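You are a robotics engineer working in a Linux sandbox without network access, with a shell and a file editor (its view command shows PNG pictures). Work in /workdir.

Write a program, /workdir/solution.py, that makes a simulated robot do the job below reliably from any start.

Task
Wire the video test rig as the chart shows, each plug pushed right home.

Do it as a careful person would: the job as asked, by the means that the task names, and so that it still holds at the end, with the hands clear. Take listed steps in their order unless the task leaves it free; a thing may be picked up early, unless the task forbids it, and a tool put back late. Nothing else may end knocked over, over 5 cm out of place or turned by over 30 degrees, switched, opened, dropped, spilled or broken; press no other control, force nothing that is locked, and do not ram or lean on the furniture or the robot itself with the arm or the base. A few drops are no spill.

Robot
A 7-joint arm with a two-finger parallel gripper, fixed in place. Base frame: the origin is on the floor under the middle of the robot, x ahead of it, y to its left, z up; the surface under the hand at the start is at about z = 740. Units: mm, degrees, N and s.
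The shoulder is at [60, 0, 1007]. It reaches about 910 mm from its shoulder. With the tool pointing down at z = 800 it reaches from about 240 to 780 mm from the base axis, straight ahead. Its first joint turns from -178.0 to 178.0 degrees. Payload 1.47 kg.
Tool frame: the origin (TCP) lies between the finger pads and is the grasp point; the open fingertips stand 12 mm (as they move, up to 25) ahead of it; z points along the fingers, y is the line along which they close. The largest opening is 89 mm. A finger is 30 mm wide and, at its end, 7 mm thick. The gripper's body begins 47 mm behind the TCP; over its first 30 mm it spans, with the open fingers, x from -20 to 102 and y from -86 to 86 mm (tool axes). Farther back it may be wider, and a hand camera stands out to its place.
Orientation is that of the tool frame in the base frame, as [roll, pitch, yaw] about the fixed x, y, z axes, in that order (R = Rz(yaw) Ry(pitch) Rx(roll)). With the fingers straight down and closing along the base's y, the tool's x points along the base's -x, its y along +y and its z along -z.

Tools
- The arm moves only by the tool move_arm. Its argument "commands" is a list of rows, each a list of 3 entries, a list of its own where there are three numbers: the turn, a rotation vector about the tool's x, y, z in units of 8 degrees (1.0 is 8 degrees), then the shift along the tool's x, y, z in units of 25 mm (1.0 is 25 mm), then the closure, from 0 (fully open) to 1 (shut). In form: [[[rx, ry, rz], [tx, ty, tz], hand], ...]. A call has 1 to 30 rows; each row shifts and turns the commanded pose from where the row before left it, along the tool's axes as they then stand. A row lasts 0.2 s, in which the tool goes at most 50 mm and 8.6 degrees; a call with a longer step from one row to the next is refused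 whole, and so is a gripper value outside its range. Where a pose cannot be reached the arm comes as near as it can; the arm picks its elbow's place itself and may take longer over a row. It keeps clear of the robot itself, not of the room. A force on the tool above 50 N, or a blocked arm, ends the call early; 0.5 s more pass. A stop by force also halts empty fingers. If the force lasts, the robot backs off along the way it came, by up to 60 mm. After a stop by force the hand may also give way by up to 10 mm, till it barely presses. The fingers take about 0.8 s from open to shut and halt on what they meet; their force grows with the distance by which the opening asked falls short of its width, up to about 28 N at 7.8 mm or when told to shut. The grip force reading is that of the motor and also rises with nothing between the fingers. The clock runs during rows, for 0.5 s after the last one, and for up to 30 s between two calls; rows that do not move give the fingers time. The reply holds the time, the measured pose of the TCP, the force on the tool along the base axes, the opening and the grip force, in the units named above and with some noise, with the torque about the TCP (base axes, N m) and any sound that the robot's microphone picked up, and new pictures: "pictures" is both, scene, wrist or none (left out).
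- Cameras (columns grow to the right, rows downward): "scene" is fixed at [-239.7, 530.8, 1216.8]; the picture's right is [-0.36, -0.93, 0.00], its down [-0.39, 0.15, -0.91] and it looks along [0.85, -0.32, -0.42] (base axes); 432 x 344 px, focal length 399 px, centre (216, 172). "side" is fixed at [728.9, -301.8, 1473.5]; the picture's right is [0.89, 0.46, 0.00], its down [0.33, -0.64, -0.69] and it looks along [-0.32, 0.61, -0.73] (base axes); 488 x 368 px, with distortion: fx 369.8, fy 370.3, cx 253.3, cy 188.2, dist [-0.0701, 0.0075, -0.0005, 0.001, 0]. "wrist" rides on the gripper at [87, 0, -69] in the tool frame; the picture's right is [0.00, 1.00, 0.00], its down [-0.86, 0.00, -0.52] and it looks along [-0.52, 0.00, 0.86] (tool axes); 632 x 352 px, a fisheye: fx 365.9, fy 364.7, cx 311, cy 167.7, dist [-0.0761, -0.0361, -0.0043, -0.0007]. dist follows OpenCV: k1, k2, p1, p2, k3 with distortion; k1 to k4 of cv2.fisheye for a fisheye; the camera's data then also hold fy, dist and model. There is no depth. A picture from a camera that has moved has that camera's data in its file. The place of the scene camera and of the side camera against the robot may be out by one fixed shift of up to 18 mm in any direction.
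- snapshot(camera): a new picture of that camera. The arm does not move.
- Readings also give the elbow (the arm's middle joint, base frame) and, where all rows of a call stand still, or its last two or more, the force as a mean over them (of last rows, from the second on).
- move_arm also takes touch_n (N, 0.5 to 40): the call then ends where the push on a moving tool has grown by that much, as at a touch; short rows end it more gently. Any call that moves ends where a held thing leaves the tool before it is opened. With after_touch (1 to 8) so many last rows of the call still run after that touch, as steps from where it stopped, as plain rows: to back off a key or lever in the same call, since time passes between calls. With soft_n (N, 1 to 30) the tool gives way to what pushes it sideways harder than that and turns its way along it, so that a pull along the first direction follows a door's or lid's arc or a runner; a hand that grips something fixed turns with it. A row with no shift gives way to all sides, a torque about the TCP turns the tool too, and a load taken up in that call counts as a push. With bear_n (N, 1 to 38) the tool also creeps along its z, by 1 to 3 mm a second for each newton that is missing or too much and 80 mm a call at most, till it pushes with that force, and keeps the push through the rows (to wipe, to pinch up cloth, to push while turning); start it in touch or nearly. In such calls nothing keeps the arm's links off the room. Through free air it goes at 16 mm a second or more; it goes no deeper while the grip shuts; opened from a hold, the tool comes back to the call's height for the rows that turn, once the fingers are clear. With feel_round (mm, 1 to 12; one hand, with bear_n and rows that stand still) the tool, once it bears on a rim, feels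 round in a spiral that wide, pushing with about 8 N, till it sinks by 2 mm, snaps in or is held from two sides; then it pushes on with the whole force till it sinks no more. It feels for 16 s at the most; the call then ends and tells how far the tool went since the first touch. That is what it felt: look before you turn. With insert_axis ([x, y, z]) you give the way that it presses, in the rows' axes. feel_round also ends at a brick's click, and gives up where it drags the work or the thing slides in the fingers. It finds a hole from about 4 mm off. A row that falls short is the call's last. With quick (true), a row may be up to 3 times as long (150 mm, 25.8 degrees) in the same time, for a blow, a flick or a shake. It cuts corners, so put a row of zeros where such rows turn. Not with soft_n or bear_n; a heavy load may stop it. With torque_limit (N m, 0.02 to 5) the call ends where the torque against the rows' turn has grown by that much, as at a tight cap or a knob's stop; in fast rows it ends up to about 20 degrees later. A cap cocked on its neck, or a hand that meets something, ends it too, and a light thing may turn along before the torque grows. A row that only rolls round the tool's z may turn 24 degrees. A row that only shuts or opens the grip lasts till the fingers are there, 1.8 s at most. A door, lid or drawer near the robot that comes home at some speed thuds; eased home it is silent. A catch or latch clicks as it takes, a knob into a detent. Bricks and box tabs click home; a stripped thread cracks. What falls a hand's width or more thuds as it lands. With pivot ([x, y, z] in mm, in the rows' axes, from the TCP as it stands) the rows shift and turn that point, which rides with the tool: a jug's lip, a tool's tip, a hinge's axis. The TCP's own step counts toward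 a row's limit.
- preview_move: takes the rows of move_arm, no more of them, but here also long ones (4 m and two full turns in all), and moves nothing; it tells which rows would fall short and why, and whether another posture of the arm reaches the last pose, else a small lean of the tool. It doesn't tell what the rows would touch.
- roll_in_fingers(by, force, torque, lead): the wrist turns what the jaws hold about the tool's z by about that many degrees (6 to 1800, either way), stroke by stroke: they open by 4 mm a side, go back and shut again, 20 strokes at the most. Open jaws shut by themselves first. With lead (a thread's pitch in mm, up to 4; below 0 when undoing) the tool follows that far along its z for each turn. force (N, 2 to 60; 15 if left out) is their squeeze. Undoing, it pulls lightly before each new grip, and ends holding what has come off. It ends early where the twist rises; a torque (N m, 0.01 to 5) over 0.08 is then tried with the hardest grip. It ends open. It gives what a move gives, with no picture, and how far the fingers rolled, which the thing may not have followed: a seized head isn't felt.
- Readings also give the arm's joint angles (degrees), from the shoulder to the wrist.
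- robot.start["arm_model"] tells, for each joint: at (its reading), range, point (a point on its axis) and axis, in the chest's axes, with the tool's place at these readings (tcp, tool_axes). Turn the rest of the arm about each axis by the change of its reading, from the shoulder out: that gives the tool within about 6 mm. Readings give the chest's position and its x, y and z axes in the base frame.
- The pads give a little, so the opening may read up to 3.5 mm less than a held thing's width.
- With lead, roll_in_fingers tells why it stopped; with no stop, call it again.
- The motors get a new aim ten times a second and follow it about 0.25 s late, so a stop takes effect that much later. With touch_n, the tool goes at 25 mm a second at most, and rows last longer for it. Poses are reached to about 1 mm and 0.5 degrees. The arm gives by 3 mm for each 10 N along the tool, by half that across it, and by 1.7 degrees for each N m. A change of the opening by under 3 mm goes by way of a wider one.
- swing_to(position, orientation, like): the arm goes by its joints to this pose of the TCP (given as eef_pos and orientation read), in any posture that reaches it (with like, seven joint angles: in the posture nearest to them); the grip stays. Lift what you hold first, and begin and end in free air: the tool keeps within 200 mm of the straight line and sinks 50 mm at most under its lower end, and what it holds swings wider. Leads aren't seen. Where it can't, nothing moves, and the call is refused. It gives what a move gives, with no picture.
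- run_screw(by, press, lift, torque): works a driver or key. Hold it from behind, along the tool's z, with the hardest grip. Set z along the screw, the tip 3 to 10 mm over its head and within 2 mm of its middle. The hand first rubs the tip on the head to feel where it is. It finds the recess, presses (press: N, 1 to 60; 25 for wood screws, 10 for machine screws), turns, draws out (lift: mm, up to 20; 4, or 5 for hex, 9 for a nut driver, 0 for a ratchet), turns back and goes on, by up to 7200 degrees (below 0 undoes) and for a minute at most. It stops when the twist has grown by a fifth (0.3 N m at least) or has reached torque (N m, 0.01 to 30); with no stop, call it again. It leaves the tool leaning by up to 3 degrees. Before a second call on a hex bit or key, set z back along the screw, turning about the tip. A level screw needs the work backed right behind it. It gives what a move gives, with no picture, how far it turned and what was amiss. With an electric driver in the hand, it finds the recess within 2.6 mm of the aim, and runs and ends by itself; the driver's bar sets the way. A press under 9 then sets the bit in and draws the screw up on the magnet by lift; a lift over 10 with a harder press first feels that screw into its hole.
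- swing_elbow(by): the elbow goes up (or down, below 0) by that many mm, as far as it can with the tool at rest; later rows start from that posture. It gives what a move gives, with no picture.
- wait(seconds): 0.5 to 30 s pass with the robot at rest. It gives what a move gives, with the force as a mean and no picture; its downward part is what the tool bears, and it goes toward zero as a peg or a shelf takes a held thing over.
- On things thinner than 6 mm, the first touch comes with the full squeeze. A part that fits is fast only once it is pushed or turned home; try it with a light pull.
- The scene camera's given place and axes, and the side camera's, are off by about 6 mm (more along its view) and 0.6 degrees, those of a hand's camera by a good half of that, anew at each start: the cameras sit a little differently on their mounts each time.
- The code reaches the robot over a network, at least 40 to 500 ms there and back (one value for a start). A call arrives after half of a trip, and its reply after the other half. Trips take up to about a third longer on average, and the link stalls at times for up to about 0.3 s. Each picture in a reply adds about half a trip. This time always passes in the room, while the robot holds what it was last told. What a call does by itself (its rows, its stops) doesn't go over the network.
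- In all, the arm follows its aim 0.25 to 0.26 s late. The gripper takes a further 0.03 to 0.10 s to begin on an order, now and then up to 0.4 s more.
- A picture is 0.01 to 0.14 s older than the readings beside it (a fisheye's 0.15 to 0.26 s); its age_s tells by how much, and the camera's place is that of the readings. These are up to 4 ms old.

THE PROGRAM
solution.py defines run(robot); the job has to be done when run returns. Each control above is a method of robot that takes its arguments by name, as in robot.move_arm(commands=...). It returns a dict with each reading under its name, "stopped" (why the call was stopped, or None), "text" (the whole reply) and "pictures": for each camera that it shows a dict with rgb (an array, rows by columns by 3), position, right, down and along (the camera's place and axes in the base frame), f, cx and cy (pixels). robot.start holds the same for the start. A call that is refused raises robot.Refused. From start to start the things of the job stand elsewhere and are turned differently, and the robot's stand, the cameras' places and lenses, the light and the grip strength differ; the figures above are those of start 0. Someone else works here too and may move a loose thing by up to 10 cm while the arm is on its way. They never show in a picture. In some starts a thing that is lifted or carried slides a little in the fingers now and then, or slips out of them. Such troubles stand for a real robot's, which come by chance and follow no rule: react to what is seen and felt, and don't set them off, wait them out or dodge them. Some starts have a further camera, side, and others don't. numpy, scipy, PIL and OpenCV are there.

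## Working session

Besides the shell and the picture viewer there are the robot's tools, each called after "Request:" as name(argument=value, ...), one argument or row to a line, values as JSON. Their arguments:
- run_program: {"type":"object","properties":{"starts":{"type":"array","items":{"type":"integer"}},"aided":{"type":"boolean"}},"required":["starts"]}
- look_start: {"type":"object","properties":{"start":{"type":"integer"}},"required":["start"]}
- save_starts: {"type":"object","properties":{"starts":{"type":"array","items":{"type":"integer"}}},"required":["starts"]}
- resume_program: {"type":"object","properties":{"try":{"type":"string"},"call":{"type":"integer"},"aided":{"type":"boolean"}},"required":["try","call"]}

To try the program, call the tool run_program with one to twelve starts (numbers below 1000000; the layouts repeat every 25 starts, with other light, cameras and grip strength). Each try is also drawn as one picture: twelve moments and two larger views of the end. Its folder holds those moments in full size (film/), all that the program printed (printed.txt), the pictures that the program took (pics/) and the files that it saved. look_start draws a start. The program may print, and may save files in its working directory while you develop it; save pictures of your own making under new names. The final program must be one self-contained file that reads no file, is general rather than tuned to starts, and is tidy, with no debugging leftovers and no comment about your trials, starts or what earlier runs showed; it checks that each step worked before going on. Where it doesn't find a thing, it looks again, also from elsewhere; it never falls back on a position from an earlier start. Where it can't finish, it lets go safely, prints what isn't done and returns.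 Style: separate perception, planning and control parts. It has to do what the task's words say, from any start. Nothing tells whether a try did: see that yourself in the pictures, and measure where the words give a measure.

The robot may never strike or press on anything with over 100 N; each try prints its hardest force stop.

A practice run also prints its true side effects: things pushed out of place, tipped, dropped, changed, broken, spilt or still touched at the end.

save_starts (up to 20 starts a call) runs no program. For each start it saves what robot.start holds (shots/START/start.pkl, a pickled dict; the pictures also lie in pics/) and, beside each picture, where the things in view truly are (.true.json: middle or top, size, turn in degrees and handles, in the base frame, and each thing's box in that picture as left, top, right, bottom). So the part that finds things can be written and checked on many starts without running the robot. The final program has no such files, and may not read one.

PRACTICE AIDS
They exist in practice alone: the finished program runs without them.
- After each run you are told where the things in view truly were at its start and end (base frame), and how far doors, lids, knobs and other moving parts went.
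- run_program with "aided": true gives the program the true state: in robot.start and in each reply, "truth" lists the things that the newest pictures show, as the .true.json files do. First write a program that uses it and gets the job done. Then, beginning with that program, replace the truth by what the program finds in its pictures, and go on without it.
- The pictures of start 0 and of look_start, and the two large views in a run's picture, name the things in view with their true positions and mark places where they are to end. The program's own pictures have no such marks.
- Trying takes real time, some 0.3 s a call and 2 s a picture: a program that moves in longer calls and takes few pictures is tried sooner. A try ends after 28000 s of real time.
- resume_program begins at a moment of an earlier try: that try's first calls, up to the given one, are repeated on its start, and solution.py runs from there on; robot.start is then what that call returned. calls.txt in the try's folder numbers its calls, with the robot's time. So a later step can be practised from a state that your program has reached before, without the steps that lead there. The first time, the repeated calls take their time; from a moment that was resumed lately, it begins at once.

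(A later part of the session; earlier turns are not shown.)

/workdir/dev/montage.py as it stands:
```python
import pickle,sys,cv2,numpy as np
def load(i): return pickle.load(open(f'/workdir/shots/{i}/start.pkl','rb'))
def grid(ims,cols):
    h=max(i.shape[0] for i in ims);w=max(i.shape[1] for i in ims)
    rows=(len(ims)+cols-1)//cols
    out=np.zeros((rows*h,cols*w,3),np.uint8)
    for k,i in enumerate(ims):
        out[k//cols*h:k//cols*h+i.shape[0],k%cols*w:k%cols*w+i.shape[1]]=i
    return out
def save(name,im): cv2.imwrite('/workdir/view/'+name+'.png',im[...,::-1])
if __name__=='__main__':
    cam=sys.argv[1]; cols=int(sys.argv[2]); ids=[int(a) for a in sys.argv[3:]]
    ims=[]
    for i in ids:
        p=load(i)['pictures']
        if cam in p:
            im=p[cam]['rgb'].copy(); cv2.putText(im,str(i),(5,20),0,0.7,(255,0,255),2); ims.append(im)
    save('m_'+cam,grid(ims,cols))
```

View /workdir/view/m_side.png

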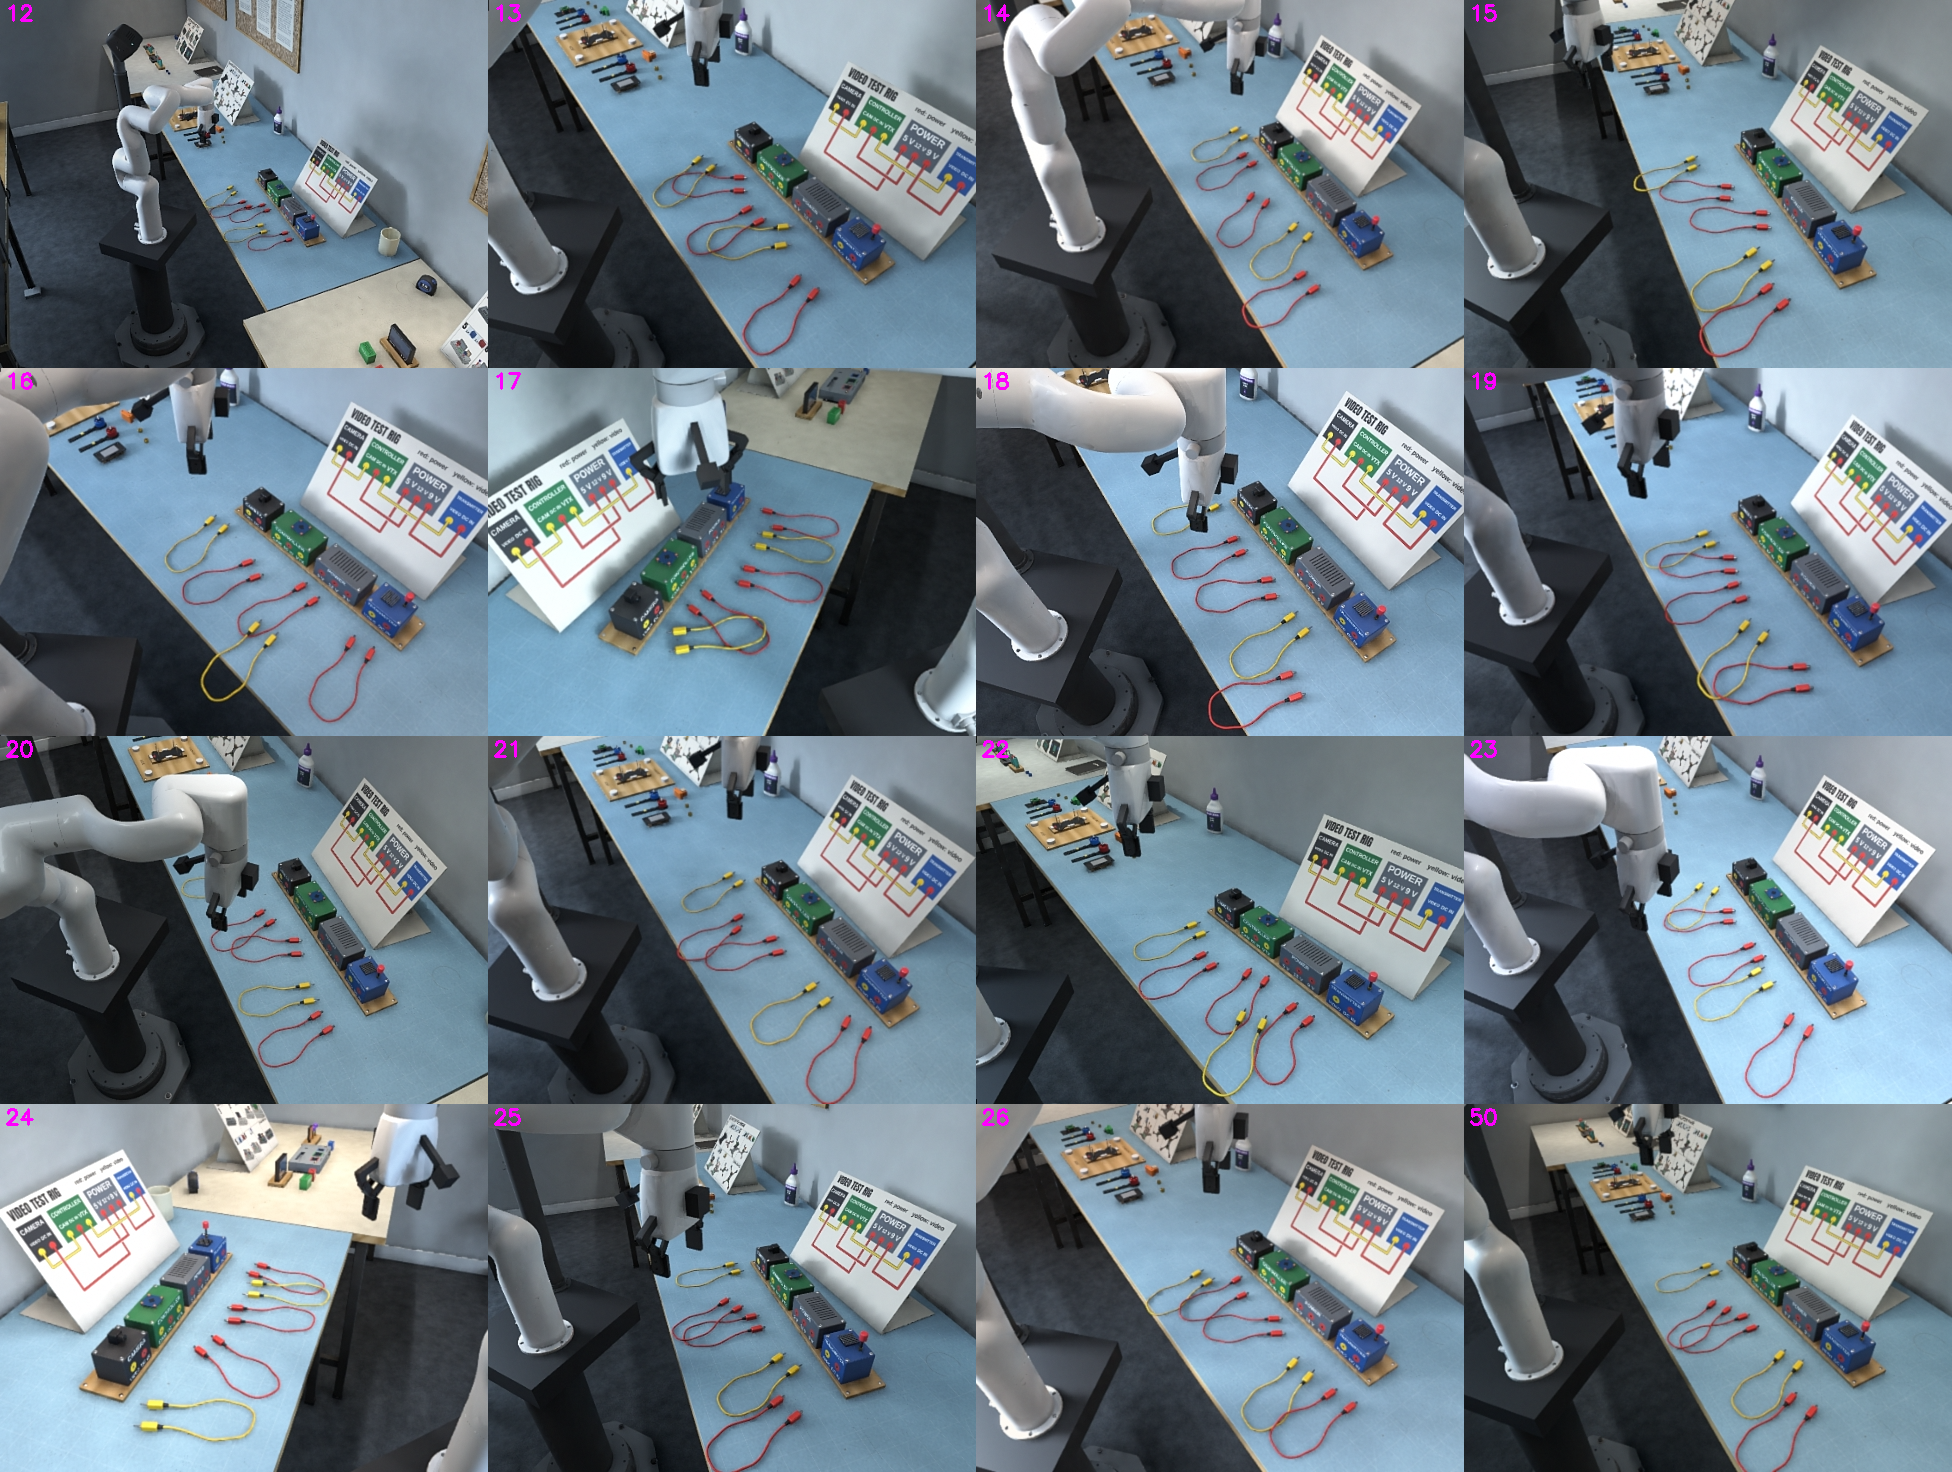

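View /workdir/view/z.png

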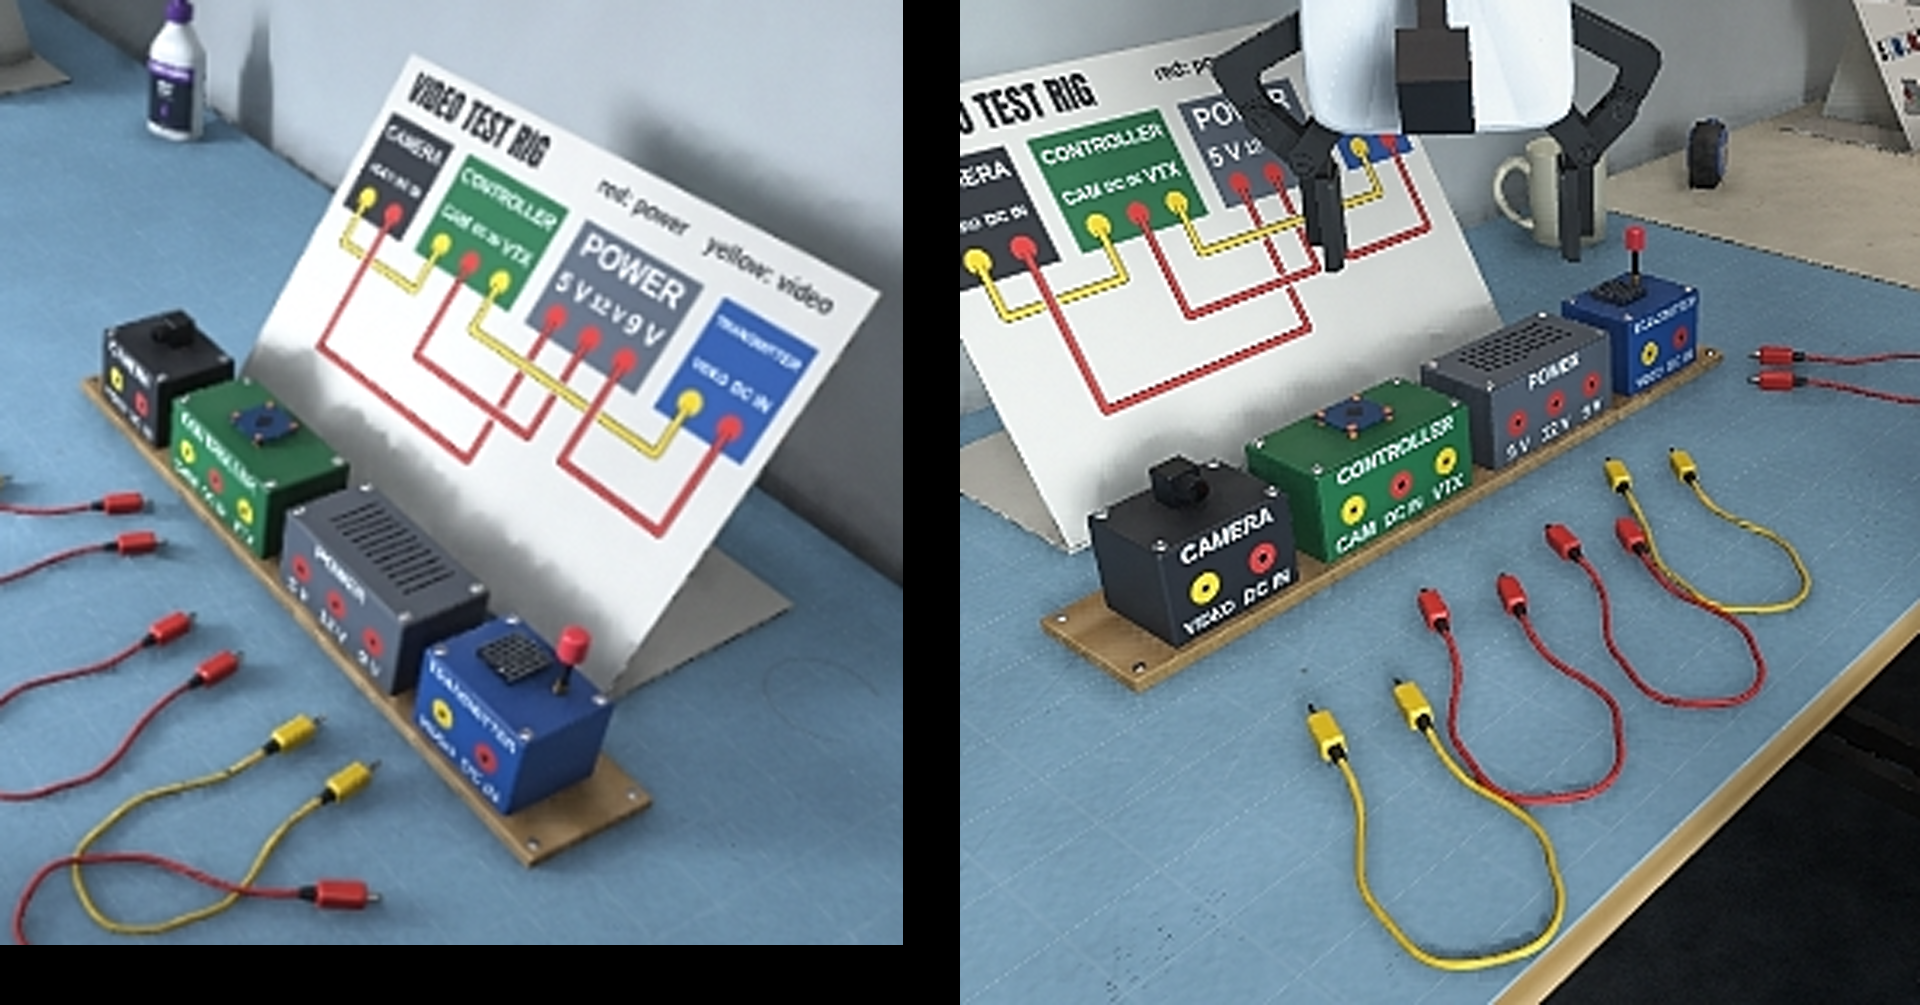

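```bash
cd /workdir && cat > dev/cam.py <<'EOF'
import numpy as np, cv2
class Camera:
    def __init__(s,p):
        s.rgb=p['rgb']; s.pos=np.array(p['position'],float)
        R=np.array([p['right'],p['down'],p['along']],float)
        u,_,vt=np.linalg.svd(R); s.R=u@vt
        s.f=np.array([p['f'],p.get('fy',p['f'])]); s.c=np.array([p['cx'],p['cy']])
        s.model=p.get('model'); s.dist=np.array(p.get('dist',np.zeros(5)),float)
    def project(s,P):
        q=(np.asarray(P,float)-s.pos)@s.R.T
        if s.model=='fisheye':
            r=np.hypot(q[...,0],q[...,1])+1e-9; t=np.arctan2(r,q[...,2]); k=s.dist; tt=np.minimum(t,1.15);t2=tt*tt
            d=tt*(1+t2*(k[0]+t2*(k[1]+t2*(k[2]+t2*k[3]))))+(t-tt)*5
            xy=q[...,:2]*(d/r)[...,None]
        else:
            xy=q[...,:2]/np.maximum(q[...,2:],1e-3); k=s.dist
            x,y=xy[...,0],xy[...,1]; r2=np.minimum(x*x+y*y,2); g=1+r2*(k[0]+r2*(k[1]+r2*k[4]))
            xy=np.stack([x*g+2*k[2]*x*y+k[3]*(r2+2*x*x),y*g+k[2]*(r2+2*y*y)+2*k[3]*x*y],-1)
        return xy*s.f+s.c
    def rays(s,uv):
        xy=(np.asarray(uv,float)-s.c)/s.f
        if s.model=='fisheye':
            d=np.linalg.norm(xy,axis=-1)+1e-9; t=d.copy(); k=s.dist
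            for _ in range(20):
                t2=t*t; t=d/(1+t2*(k[0]+t2*(k[1]+t2*(k[2]+t2*k[3])))); t=np.minimum(t,1.15)
            q=np.concatenate([xy*(np.sin(t)/d)[...,None],np.cos(t)[...,None]],-1)
        else:
            sh=xy.shape
            xy=cv2.undistortPoints(xy.reshape(-1,1,2),np.eye(3),s.dist).reshape(sh)
            q=np.concatenate([xy,np.ones(sh[:-1]+(1,))],-1); q/=np.linalg.norm(q,axis=-1,keepdims=True)
        return q@s.R
    def on_z(s,uv,z):
        d=s.rays(uv); return s.pos+d*((z-s.pos[2])/d[...,2])[...,None]
    def sample(s,P,img=None):
        uv=s.project(P).astype(np.float32)
        return cv2.remap(s.rgb if img is None else img,uv[...,0],uv[...,1],cv2.INTER_LINEAR)
EOF
python3 - <<'EOF'
import sys,json; sys.path.insert(0,'dev')
from montage import *
from cam import *
for i in range(25):
    t=json.load(open(f'shots/{i}/pics/000_side.true.json'))['things']
    pl=[x for x in t if 'plug' in x['name']]
    print(i,len(pl),set(x['name'] for x in t)-{'yellow video plug','red power plug','yellow video lead','red power lead'},' '.join(f"{x['name'][0]}({x['centre'][0]:.0f},{x['centre'][1]:.0f},{x['centre'][2]:.0f},{x['yaw']:.0f})" for x in pl))
EOF
```

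```text
0 10 set() y(303,494,746,-41) y(340,463,746,-41) r(378,314,746,-17) r(423,301,747,-22) r(469,290,746,-45) r(501,253,746,-45) y(584,184,746,-23) y(628,166,746,-23) r(626,71,746,-24) r(670,51,746,-24)
1 10 set() y(286,486,746,-35) y(325,459,746,-35) r(399,483,746,-37) r(425,426,746,-47) r(518,363,746,-75) r(531,317,746,-76) y(579,238,746,-30) y(615,207,746,-30) r(663,173,746,-45) r(706,148,746,-43)
2 10 set() y(300,501,746,-67) y(319,457,746,-68) r(405,446,746,-74) r(415,399,746,-76) r(472,364,746,-66) r(474,321,746,-76) y(556,321,746,-80) y(564,274,746,-80) r(694,178,746,-12) r(741,168,746,-12)
3 10 set() y(233,444,746,-63) y(256,401,746,-63) r(352,373,746,-70) r(368,328,746,-70) r(476,317,746,-56) r(503,278,746,-56) y(495,203,746,-68) y(512,158,746,-68) r(617,173,746,-41) r(653,142,746,-41)
4 10 set() y(285,477,746,-36) y(325,450,747,-42) r(433,460,746,-65) r(455,418,746,-64) r(501,339,746,-36) r(540,311,746,-36) y(600,271,746,-37) y(639,243,746,-36) r(647,158,747,-75) r(656,111,746,-80)
5 10 set() y(372,363,746,-60) y(395,321,747,-61) r(470,409,746,-44) r(504,375,746,-44) r(565,236,746,-19) r(609,217,746,-21) y(669,149,746,-49) y(698,121,746,-44) r(769,99,746,-62) r(797,68,746,-60)
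6 10 set() y(331,420,746,-36) y(370,391,746,-36) r(406,348,746,-38) r(444,319,746,-38) r(449,241,746,-24) r(493,221,746,-24) y(613,188,746,-39) y(651,158,746,-39) r(683,56,746,-22) r(727,38,746,-22)
7 10 set() y(351,413,746,-73) y(365,368,746,-73) r(430,330,746,-16) r(476,317,746,-16) r(538,239,746,-12) r(585,229,746,-12) y(619,145,747,-55) y(648,106,746,-54) r(631,23,746,-46) r(664,-12,746,-46)
8 10 set() y(301,457,746,-72) y(316,412,746,-72) r(417,329,746,-67) r(436,285,746,-67) r(505,245,746,-11) r(552,236,746,-11) y(549,152,746,-29) y(591,129,746,-29) r(681,142,746,-76) r(692,95,746,-76)
9 10 set() y(344,420,746,-26) y(387,398,746,-26) r(492,380,746,-29) r(534,356,746,-29) r(514,276,746,-67) r(533,232,746,-67) y(590,201,746,-7) y(637,194,747,-10) r(734,132,746,-59) r(761,92,746,-59)
10 10 set() y(298,447,746,-62) y(321,404,746,-62) r(361,309,746,-65) r(381,265,746,-65) r(450,230,747,-8) r(501,210,747,-7) y(547,183,746,-72) y(561,137,746,-74) r(602,-16,746,-30) r(644,-40,746,-30)
11 10 set() y(436,343,746,-57) y(462,303,746,-57) r(533,256,746,-44) r(567,222,746,-44) r(601,175,746,-31) r(642,150,746,-31) y(629,82,747,-38) y(667,51,746,-38) r(660,-32,746,-42) r(695,-65,746,-42)
12 10 set() y(232,457,746,-20) y(269,419,746,-18) r(335,369,747,-46) r(376,343,747,-46) r(431,380,746,-41) r(467,348,746,-42) y(479,236,746,-50) y(510,200,746,-50) r(596,225,746,-49) r(628,188,746,-49)
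13 10 set() y(322,413,746,-26) y(367,387,747,-28) r(449,368,746,-79) r(458,321,746,-80) r(489,262,746,-44) r(525,230,746,-49) y(588,227,746,-72) y(589,171,746,-69) r(631,84,746,-31) r(672,60,746,-31)
14 10 {'wiring chart'} y(322,527,746,-34) y(361,500,746,-34) r(380,416,746,-36) r(419,388,746,-36) r(451,257,746,-14) r(497,246,746,-14) y(589,186,746,-25) y(632,166,746,-25) r(638,43,746,-39) r(675,13,746,-39)
15 10 set() y(262,489,746,-29) y(285,453,747,-31) r(404,416,746,-71) r(420,371,746,-72) r(525,358,746,-70) r(541,313,746,-70) y(545,229,746,-27) y(587,208,746,-27) r(605,149,746,-29) r(647,126,746,-29)
16 10 set() y(290,567,746,-35) y(329,540,746,-35) r(398,432,746,-64) r(420,389,746,-64) r(529,366,746,-54) r(557,327,746,-54) y(425,255,747,-38) y(463,226,746,-38) r(638,226,746,-33) r(678,200,746,-33)
17 10 {'wiring chart'} y(334,446,746,-7) y(380,440,746,-11) r(422,394,747,-60) r(452,356,747,-62) r(457,265,746,-34) r(496,238,746,-34) y(560,186,746,-33) y(595,153,746,-33) r(610,116,746,-31) r(682,116,746,-40)
18 10 set() y(319,500,746,-44) y(353,466,746,-44) r(426,366,746,-52) r(456,328,746,-52) r(536,264,746,-68) r(554,219,746,-68) y(607,176,746,-40) y(643,145,746,-40) r(619,38,746,-58) r(644,-2,746,-58)
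19 10 set() y(377,360,746,-44) y(411,325,747,-46) r(469,292,746,-72) r(485,247,746,-73) r(506,205,746,-51) r(536,168,746,-51) y(565,98,746,-20) y(611,80,747,-18) r(699,32,746,-70) r(713,-14,746,-67)
20 10 set() y(298,443,746,-62) y(321,401,746,-62) r(413,328,746,-31) r(454,304,746,-33) r(539,268,746,-67) r(560,224,746,-67) y(614,135,746,-59) y(639,94,746,-59) r(664,60,746,-37) r(703,31,746,-37)
21 10 {'wiring chart'} y(347,464,746,-34) y(387,436,746,-34) r(419,302,746,-39) r(427,256,747,-29) r(521,250,746,-57) r(546,211,746,-61) y(641,132,746,-41) y(677,100,746,-41) r(727,59,746,-20) r(772,42,746,-20)
22 10 set() y(430,433,746,-51) y(460,396,746,-51) r(473,313,746,-48) r(505,278,746,-48) r(593,264,746,-25) r(637,243,746,-25) y(593,134,747,-17) y(639,119,746,-18) r(698,170,746,-43) r(733,137,746,-43)
23 10 set() y(403,420,746,-12) y(455,418,746,-10) r(518,349,747,-62) r(534,309,746,-64) r(612,244,746,-42) r(648,212,746,-44) y(656,172,746,-36) y(693,142,746,-40) r(762,68,746,-16) r(808,55,746,-16)
24 10 set() y(384,404,746,-29) y(426,381,746,-29) r(520,256,746,-71) r(535,211,746,-71) r(581,153,746,-32) r(622,128,746,-32) y(653,72,746,-34) y(693,42,747,-37) r(732,29,746,-53) r(761,-9,746,-53)
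```

```bash
cd /workdir && python3 - <<'EOF'
import sys,json; sys.path.insert(0,'dev')
from montage import *
from cam import *
for i in (14,17,21):
    t=json.load(open(f'shots/{i}/pics/000_side.true.json'))['things']
    print([x for x in t if 'chart' in x['name']])
names=set()
import glob
for f in glob.glob('shots/*/pics/*.true.json'):
    for x in json.load(open(f))['things']:
        if x['name'] not in names: print(f,x)
        names.add(x['name'])
ims=[]
X,Y=np.meshgrid(np.arange(1050,50,-2.5),np.arange(800,-200,-2.5),indexing='ij')
P=np.stack([X,Y,np.full_like(X,770)],-1)
for i in range(20):
    p=load(i+5)['pictures']
    c=min([Camera(p['side']),Camera(p['scene'])],key=lambda c:np.linalg.norm(c.pos-[700,-300,1400]))
    im=c.sample(P)
    for r in (720,800):
        cv2.circle(im,(int(800/2.5),int((1050-60)/2.5)),int(r/2.5),(255,0,255),1)
    cv2.putText(im,str(i+5),(5,20),0,0.7,(255,0,255),2)
    ims.append(im)
save('z',grid(ims,5))
EOF
```

```text
[{'name': 'wiring chart', 'centre': [649.0, 561.0, 873.0], 'size': [420.0, 193.0, 265.0], 'yaw': -43.0, 'tilt': 0, 'foot_top_z': [740.0, 1005.0], 'box': [300, 35, 446, 198]}]
[{'name': 'wiring chart', 'centre': [665.0, 573.0, 873.0], 'size': [420.0, 193.0, 265.0], 'yaw': -52.0, 'tilt': 0, 'foot_top_z': [740.0, 1005.0], 'box': [-3, 49, 195, 265]}]
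[{'name': 'wiring chart', 'centre': [748.0, 485.0, 873.0], 'size': [420.0, 193.0, 265.0], 'yaw': -48.0, 'tilt': 0, 'foot_top_z': [740.0, 1005.0], 'box': [308, 38, 488, 223]}]
shots/3/pics/000_wrist.true.json {'name': 'yellow video lead', 'centre': [148.0, 372.0, 743.0], 'corners': [[212.0, 433.0, 746.0], [84.0, 371.0, 742.0], [105.0, 321.0, 741.0], [234.0, 390.0, 746.0]], 'top_z': 746.0, 'box': [487, -127, 601, 2]}
shots/3/pics/000_wrist.true.json {'name': 'yellow video plug', 'centre': [233.0, 444.0, 746.0], 'size': [13.0, 13.0, 52.0], 'yaw': -63.0, 'tilt': 90, 'foot_top_z': [740.0, 753.0], 'box': [572, -30, 597, 10]}
shots/3/pics/000_wrist.true.json {'name': 'red power lead', 'centre': [260.0, 314.0, 743.0], 'corners': [[331.0, 366.0, 746.0], [196.0, 322.0, 742.0], [211.0, 269.0, 742.0], [348.0, 321.0, 746.0]], 'top_z': 746.0, 'box': [475, -86, 572, 52]}
shots/3/pics/000_wrist.true.json {'name': 'red power plug', 'centre': [352.0, 373.0, 746.0], 'size': [13.0, 13.0, 48.0], 'yaw': -70.0, 'tilt': 90, 'foot_top_z': [740.0, 753.0], 'box': [548, 31, 566, 69]}
shots/17/pics/000_wrist.true.json {'name': 'wiring chart', 'centre': [665.0, 573.0, 873.0], 'size': [420.0, 193.0, 265.0], 'yaw': -52.0, 'tilt': 0, 'foot_top_z': [740.0, 1005.0], 'box': [292, 107, 617, 406]}
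```

View /workdir/view/z.png

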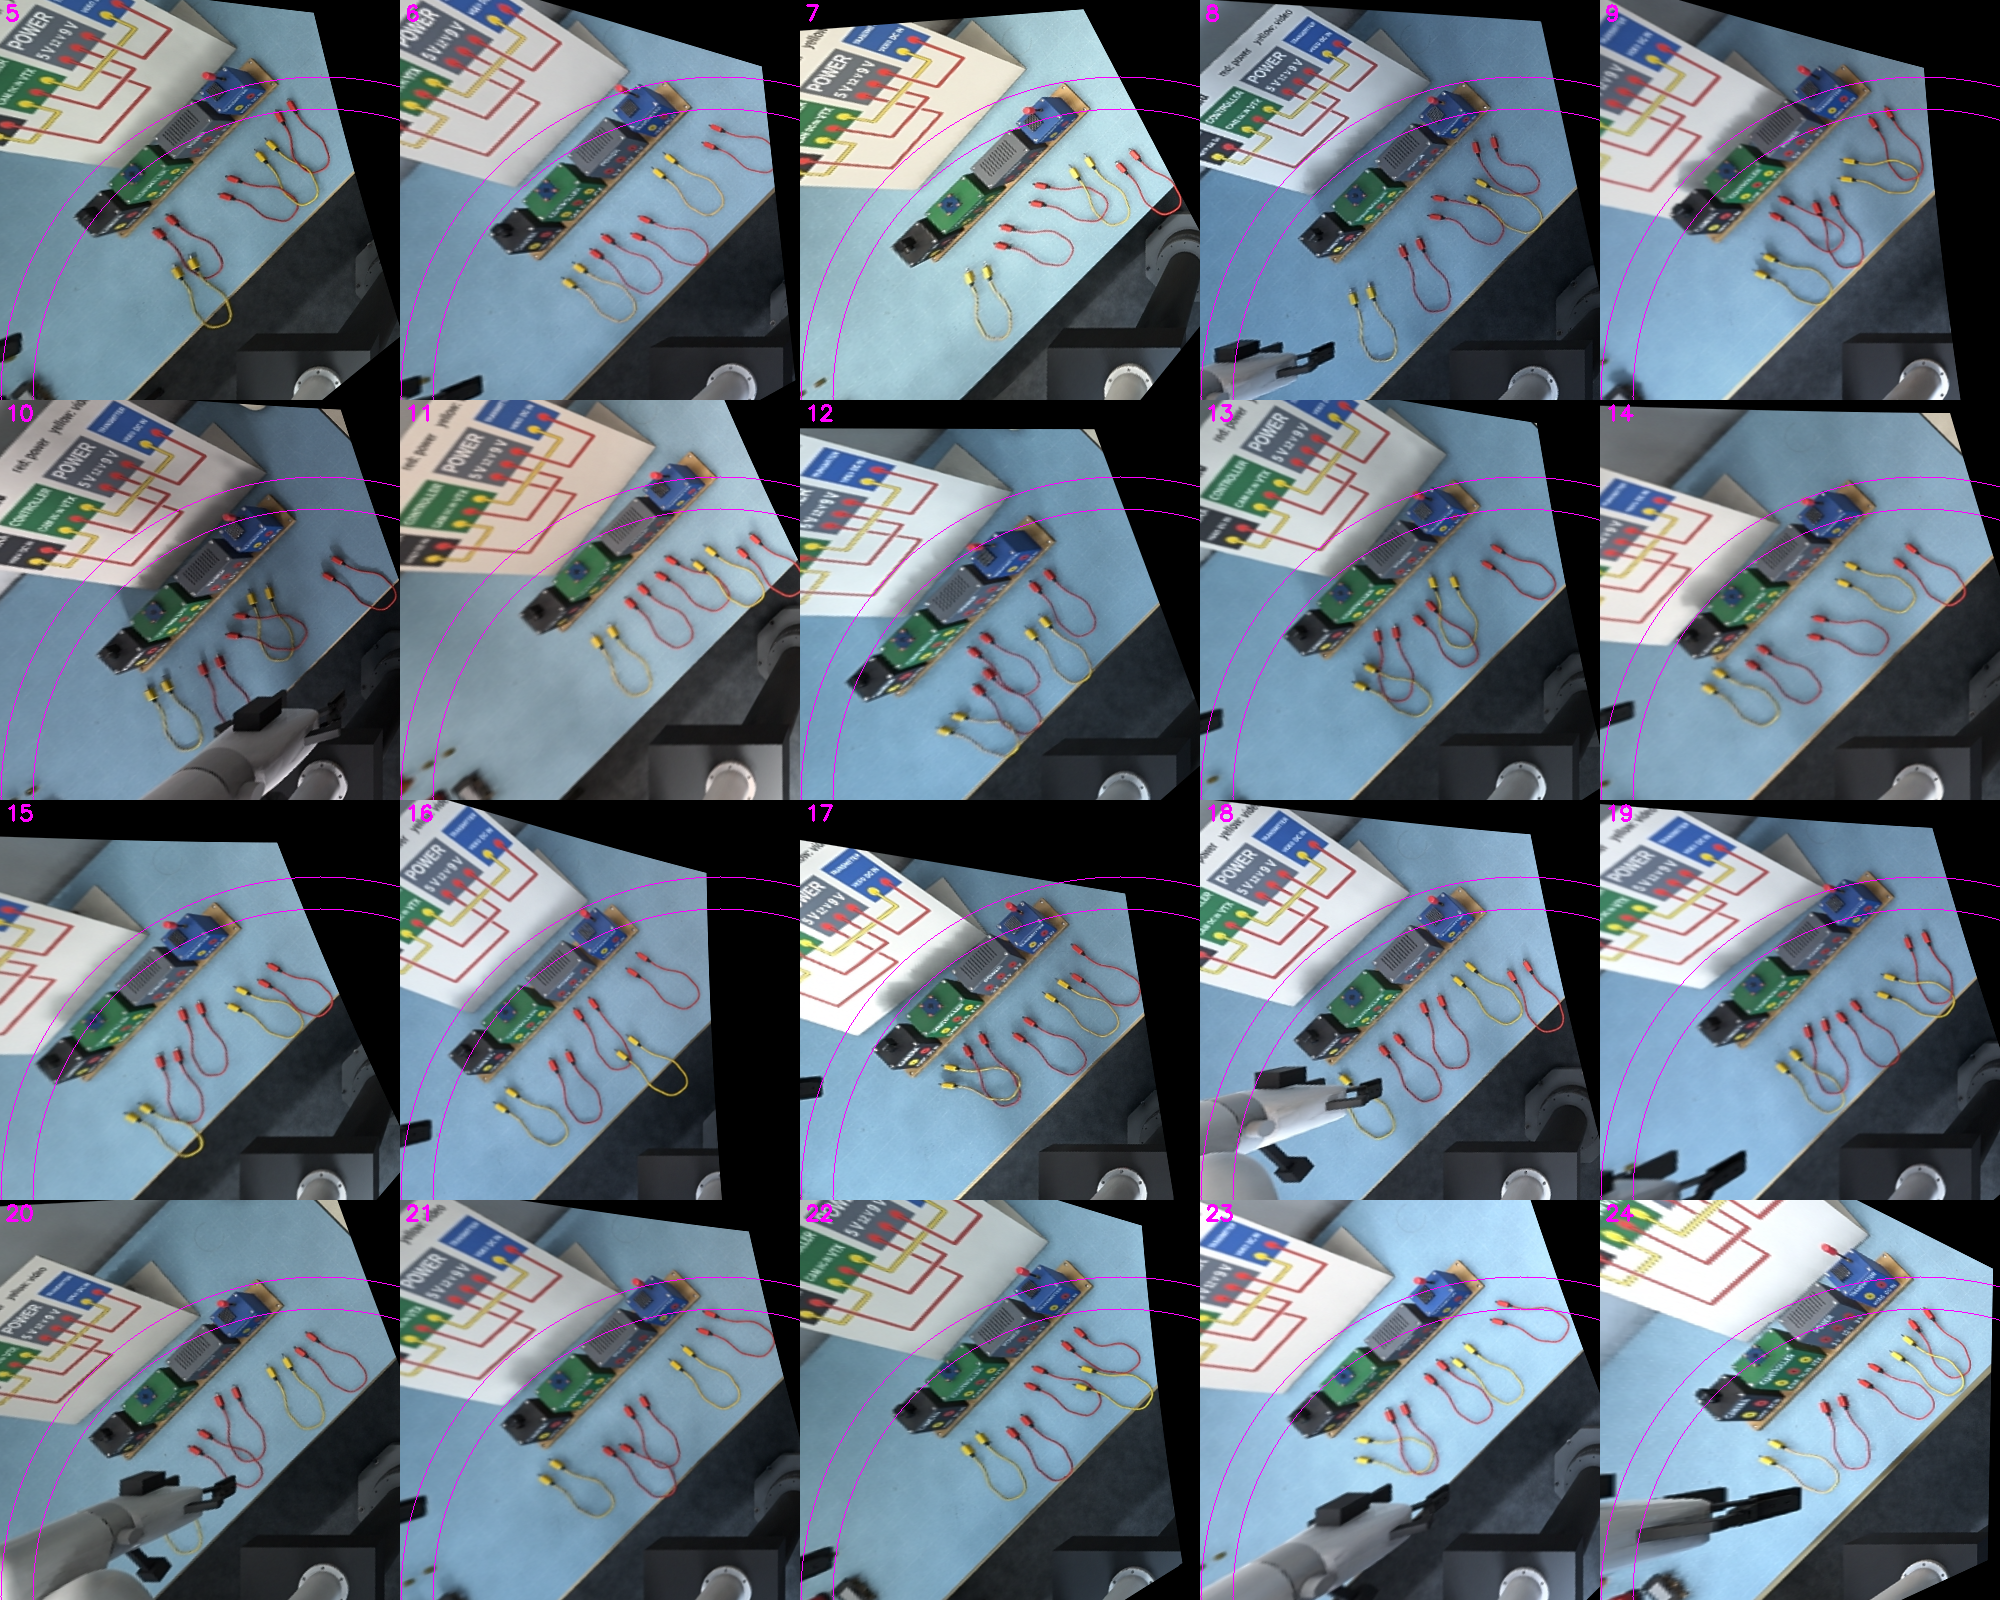

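```bash
cd /workdir && cat > dev/lib0.py <<'EOF'
import numpy as np, cv2, pickle, time
from scipy.spatial.transform import Rotation as Rot
def unit(a): return np.array([np.cos(np.radians(a)),np.sin(np.radians(a)),0.])
UP=np.array([0,0,1.])
def frame(az,tilt):
    f=unit(az); t=np.radians(tilt)
    z=f*np.sin(t)-UP*np.cos(t); x=f*np.cos(t)+UP*np.sin(t)
    return np.column_stack([x,np.cross(z,x),z])
class Arm:
    def __init__(s,robot):
        s.robot=robot; s.log=[]; s.hand=0.; s.take(robot.start,'start')
    def take(s,r,tag=''):
        s.last=r; s.log.append((tag,r))
        if 'eef_pos' in r:
            s.p=np.array(r['eef_pos'],float); s.R=Rot.from_euler('xyz',r['orientation'],degrees=True).as_matrix()
        print('--',len(s.log)-1,tag,'|',' | '.join(l for l in r['text'].split('\n') if not l.startswith(('chest','elbow'))))
        return r
    def rows(s,p0,R0,p,R,step=40,hand=None):
        rv=Rot.from_matrix(R0.T@R).as_rotvec(degrees=True)
        n=int(max(1,np.ceil(np.linalg.norm(p-p0)/step),np.ceil(np.linalg.norm(rv)/8)))
        out=[]
        for k in range(n):
            Rk=R0@Rot.from_rotvec(rv*k/n,degrees=True).as_matrix()
            out.append([(rv/n/8).tolist(),(Rk.T@(p-p0)/n/25).tolist(),float(s.hand)])
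        return out
    def go(s,p,R=None,tag='',step=40,still=0,**kw):
        R=s.R if R is None else R; p=np.array(p,float)
        rows=s.rows(s.p,s.R,p,R,step)+[[[0,0,0],[0,0,0],float(s.hand)]]*still
        while len(rows)>30:
            s.take(s.robot.move_arm(commands=rows[:30])); rows=rows[30:]
        r=s.take(s.robot.move_arm(commands=rows,**kw),tag)
        print('     err',np.round(s.p-p,2),np.round(Rot.from_matrix(s.R@R.T).as_rotvec(degrees=True),2))
        return r
    def grip(s,h,n=1,tag='grip',**kw):
        s.hand=h
        return s.take(s.robot.move_arm(commands=[[[0,0,0],[0,0,0],float(h)]]*n,**kw),tag)
    def snap(s,c='wrist',tag='snap'): return s.take(s.robot.snapshot(camera=c),tag)
    def dump(s): pickle.dump(s.log,open('log.pkl','wb'))
EOF
cat dev/lib0.py > solution.py; cat >> solution.py <<'EOF'
def run(robot):
    a=Arm(robot)
    try: main(a,robot)
    finally: a.dump()
def main(a,robot):
    print([m for m in dir(robot) if not m.startswith('_')])
    az=47
    R=frame(az,31)
    a.take(robot.swing_to(position=[400,260,1040],orientation=Rot.from_matrix(R).as_euler('xyz',degrees=True).tolist(),like=[35,-20,0,80,0,70,0]),'swing')
    a.snap(); a.snap('side'); a.snap('scene')
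    f=unit(az); l=unit(az+90); mid=np.array([560,360,770.])
    a.go(mid-f*200+UP*200,frame(az,70),'chart',pictures='wrist',still=2)
    for s in (-150,0,150):
        a.go(mid-f*130+l*s+UP*50,frame(az,65),'face',pictures='wrist',still=2)
    a.snap('side')
    a.go([430,400,800],frame(az,0),'vert',pictures='both',still=2)
    for h in (.5,.65,.75,.85,1):
        a.grip(h,pictures='wrist')
    a.snap('side')
    a.grip(.85)
    for t in (0,10,20,30):
        a.go([430,390,780],frame(az,t),'above',still=2)
        a.go([430,390,755],None,'touch%d'%t,step=1,touch_n=3)
        a.grip(.85,3,'still')
        a.go([430,390,785],None,'up')
    print(robot.preview_move(commands=[[[0,0,0],[16,0,8],0.5]])['text'])
    for c,yaw in (([584,184,746.5],-23),([501,253,746.5],-45)):
        c=np.array(c); d=unit(yaw+90)
        a.hand=0.
        a.go(a.p*[1,1,0]+UP*840,None,'up')
        a.go(c-d*45+UP*90,frame(yaw+90,31),'plug',pictures='wrist',still=2)
        a.hand=.6
        a.go(c-d*45+UP*45,frame(yaw+90,31),'plug',pictures='wrist',still=4)
        a.go(c-d*20+UP*45,frame(yaw+90,15),'plug',pictures='wrist',still=2)
        a.go(c-unit(yaw+150)*90+UP*45,frame(yaw+150,55),'plug',pictures='wrist',still=2)
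EOF
```

```text
(no output)
```

Request:
run_program(
  starts=[0],
  aided=true,
)

```text
start 0: the program ran to its end; ended at 74 s after 44 calls; force stops 0; side effects: none; picture: runs/003_start0/film.png
truly, at the start (base frame, mm): yellow video lead middle [251.0, 396.0, 743.0]; yellow video plug middle [303.0, 494.0, 746.0], turned -41.0 degrees; yellow video plug middle [340.0, 463.0, 746.0], turned -41.0 degrees; red power lead middle [364.0, 208.0, 745.0]; red power plug middle [378.0, 314.0, 746.0], turned -17.0 degrees; red power plug middle [423.0, 301.0, 747.0], turned -22.0 degrees; red power lead middle [409.0, 197.0, 743.0]; red power plug middle [469.0, 290.0, 746.0], turned -45.0 degrees; red power plug middle [501.0, 253.0, 746.0], turned -45.0 degrees; yellow video lead middle [565.0, 75.0, 743.0]; yellow video plug middle [584.0, 184.0, 746.0], turned -23.0 degrees; yellow video plug middle [628.0, 166.0, 746.0], turned -23.0 degrees; red power lead middle [604.0, -36.0, 743.0]; red power plug middle [626.0, 71.0, 746.0], turned -24.0 degrees; red power plug middle [670.0, 51.0, 746.0], turned -24.0 degrees
truly, at the end (base frame, mm): yellow video lead middle [251.0, 396.0, 743.0]; yellow video plug middle [303.0, 494.0, 746.0], turned -41.0 degrees; yellow video plug middle [340.0, 463.0, 746.0], turned -41.0 degrees; red power lead middle [364.0, 208.0, 745.0]; red power plug middle [378.0, 314.0, 746.0], turned -17.0 degrees; red power plug middle [423.0, 301.0, 747.0], turned -22.0 degrees; red power lead middle [409.0, 197.0, 743.0]; red power plug middle [469.0, 290.0, 746.0], turned -45.0 degrees; red power plug middle [501.0, 253.0, 746.0], turned -45.0 degrees; yellow video lead middle [565.0, 75.0, 743.0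]; yellow video plug middle [584.0, 184.0, 746.0], turned -23.0 degrees; yellow video plug middle [628.0, 166.0, 746.0], turned -23.0 degrees; red power lead middle [604.0, -36.0, 743.0]; red power plug middle [626.0, 71.0, 746.0], turned -24.0 degrees; red power plug middle [670.0, 51.0, 746.0], turned -24.0 degrees; wiring chart middle [672.0, 578.0, 873.0], turned -38.0 degrees
.0, -52.7, 116.1, 61.4, 46.6, -94.5] | joints allow a turn about the tool's z of: [270.0, -90.0]
     err [-0.59  2.41  1.  ] [-0. -0. -0.]
-- 38 plug | time: 62.6 | eef_pos: [637.9, 111.0, 790.9] | orientation: [179.7, -55.2, 127.3] | wrist_force: [-0.3, -0.4, 0.3] | mean force: [0.03, 0.12, 0.4] | wrist_torque: [0.01, -0.01, -0.01] | opening: 35.3 | grip_force: 0.0 | joint angles: [2.6, 75.9, -24.7, 37.7, 60.5, 113.2, -139.4] | joints allow a turn about the tool's z of: [310.0, -30.0]
     err [-0.26 -1.12 -0.6 ] [ 0.26 -0.02  0.05]
-- 39 up | time: 64.2 | eef_pos: [636.9, 112.3, 839.3] | orientation: [-179.8, -54.9, 126.9] | wrist_force: [1.2, -0.2, -0.4] | wrist_torque: [0.0, 0.0, 0.0] | opening: 88.5 | grip_force: 0.0 | joint angles: [3.2, 70.1, -24.4, 40.7, 59.3, 115.4, -137.4] | joints allow a turn about the tool's z of: [310.0, -40.0]
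     err [-1.   1.3 -0.7] [-0.41  0.05  0.01]
-- 40 plug | time: 67.5 | eef_pos: [469.3, 221.3, 838.2] | orientation: [-179.6, -31.0, 45.0] | wrist_force: [0.3, 0.5, 0.8] | mean force: [-0.17, 0.06, 0.32] | wrist_torque: [-0.01, 0.0, -0.01] | opening: 88.5 | grip_force: 0.1 | joint angles: [69.1, 4.6, -35.1, 144.0, 78.5, 8.4, -86.5] | joints allow a turn about the tool's z of: [260.0, -90.0]
     err [0.12 0.12 1.7 ] [0.24 0.24 0.21]
-- 41 plug | time: 69.4 | eef_pos: [470.7, 220.8, 792.3] | orientation: [-179.9, -31.1, 44.8] | wrist_force: [-0.3, 0.8, 0.9] | mean force: [0.03, 0.05, -0.26] | wrist_torque: [0.0, 0.0, -0.02] | opening: 36.2 | grip_force: 0.0 | joint angles: [66.3, 14.9, -32.8, 139.1, 103.7, 12.6, -108.8] | joints allow a turn about the tool's z of: [290.0, -70.0]
     err [ 1.52 -0.38  0.8 ] [ 0.13 -0.01 -0.15]
-- 42 plug | time: 71.1 | eef_pos: [486.0, 238.7, 790.9] | orientation: [179.5, -15.1, 45.1] | wrist_force: [0.2, 0.3, 0.0] | mean force: [-0.03, -0.15, -0.29] | wrist_torque: [-0.01, -0.01, 0.0] | opening: 36.2 | grip_force: 0.1 | joint angles: [76.4, 21.7, -44.5, 133.9, 50.3, 22.3, -54.9] | joints allow a turn about the tool's z of: [240.0, -200.0]
     err [-0.86 -0.16 -0.6 ] [-0.27 -0.41 -0.03]
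-- 43 plug | time: 74.0 | eef_pos: [524.0, 166.1, 791.7] | orientation: [-179.8, -54.8, 104.9] | wrist_force: [0.5, 0.5, -0.8] | mean force: [0.03, 0.17, 0.45] | wrist_torque: [-0.02, -0.01, -0.03] | opening: 36.2 | grip_force: 0.0 | joint angles: [24.6, 37.9, -29.5, 110.3, 69.4, 82.4, -149.5] | joints allow a turn about the tool's z of: [320.0, -30.0]
     err [-0.29  0.03  0.2 ] [-0.22  0.06  0.06]
```

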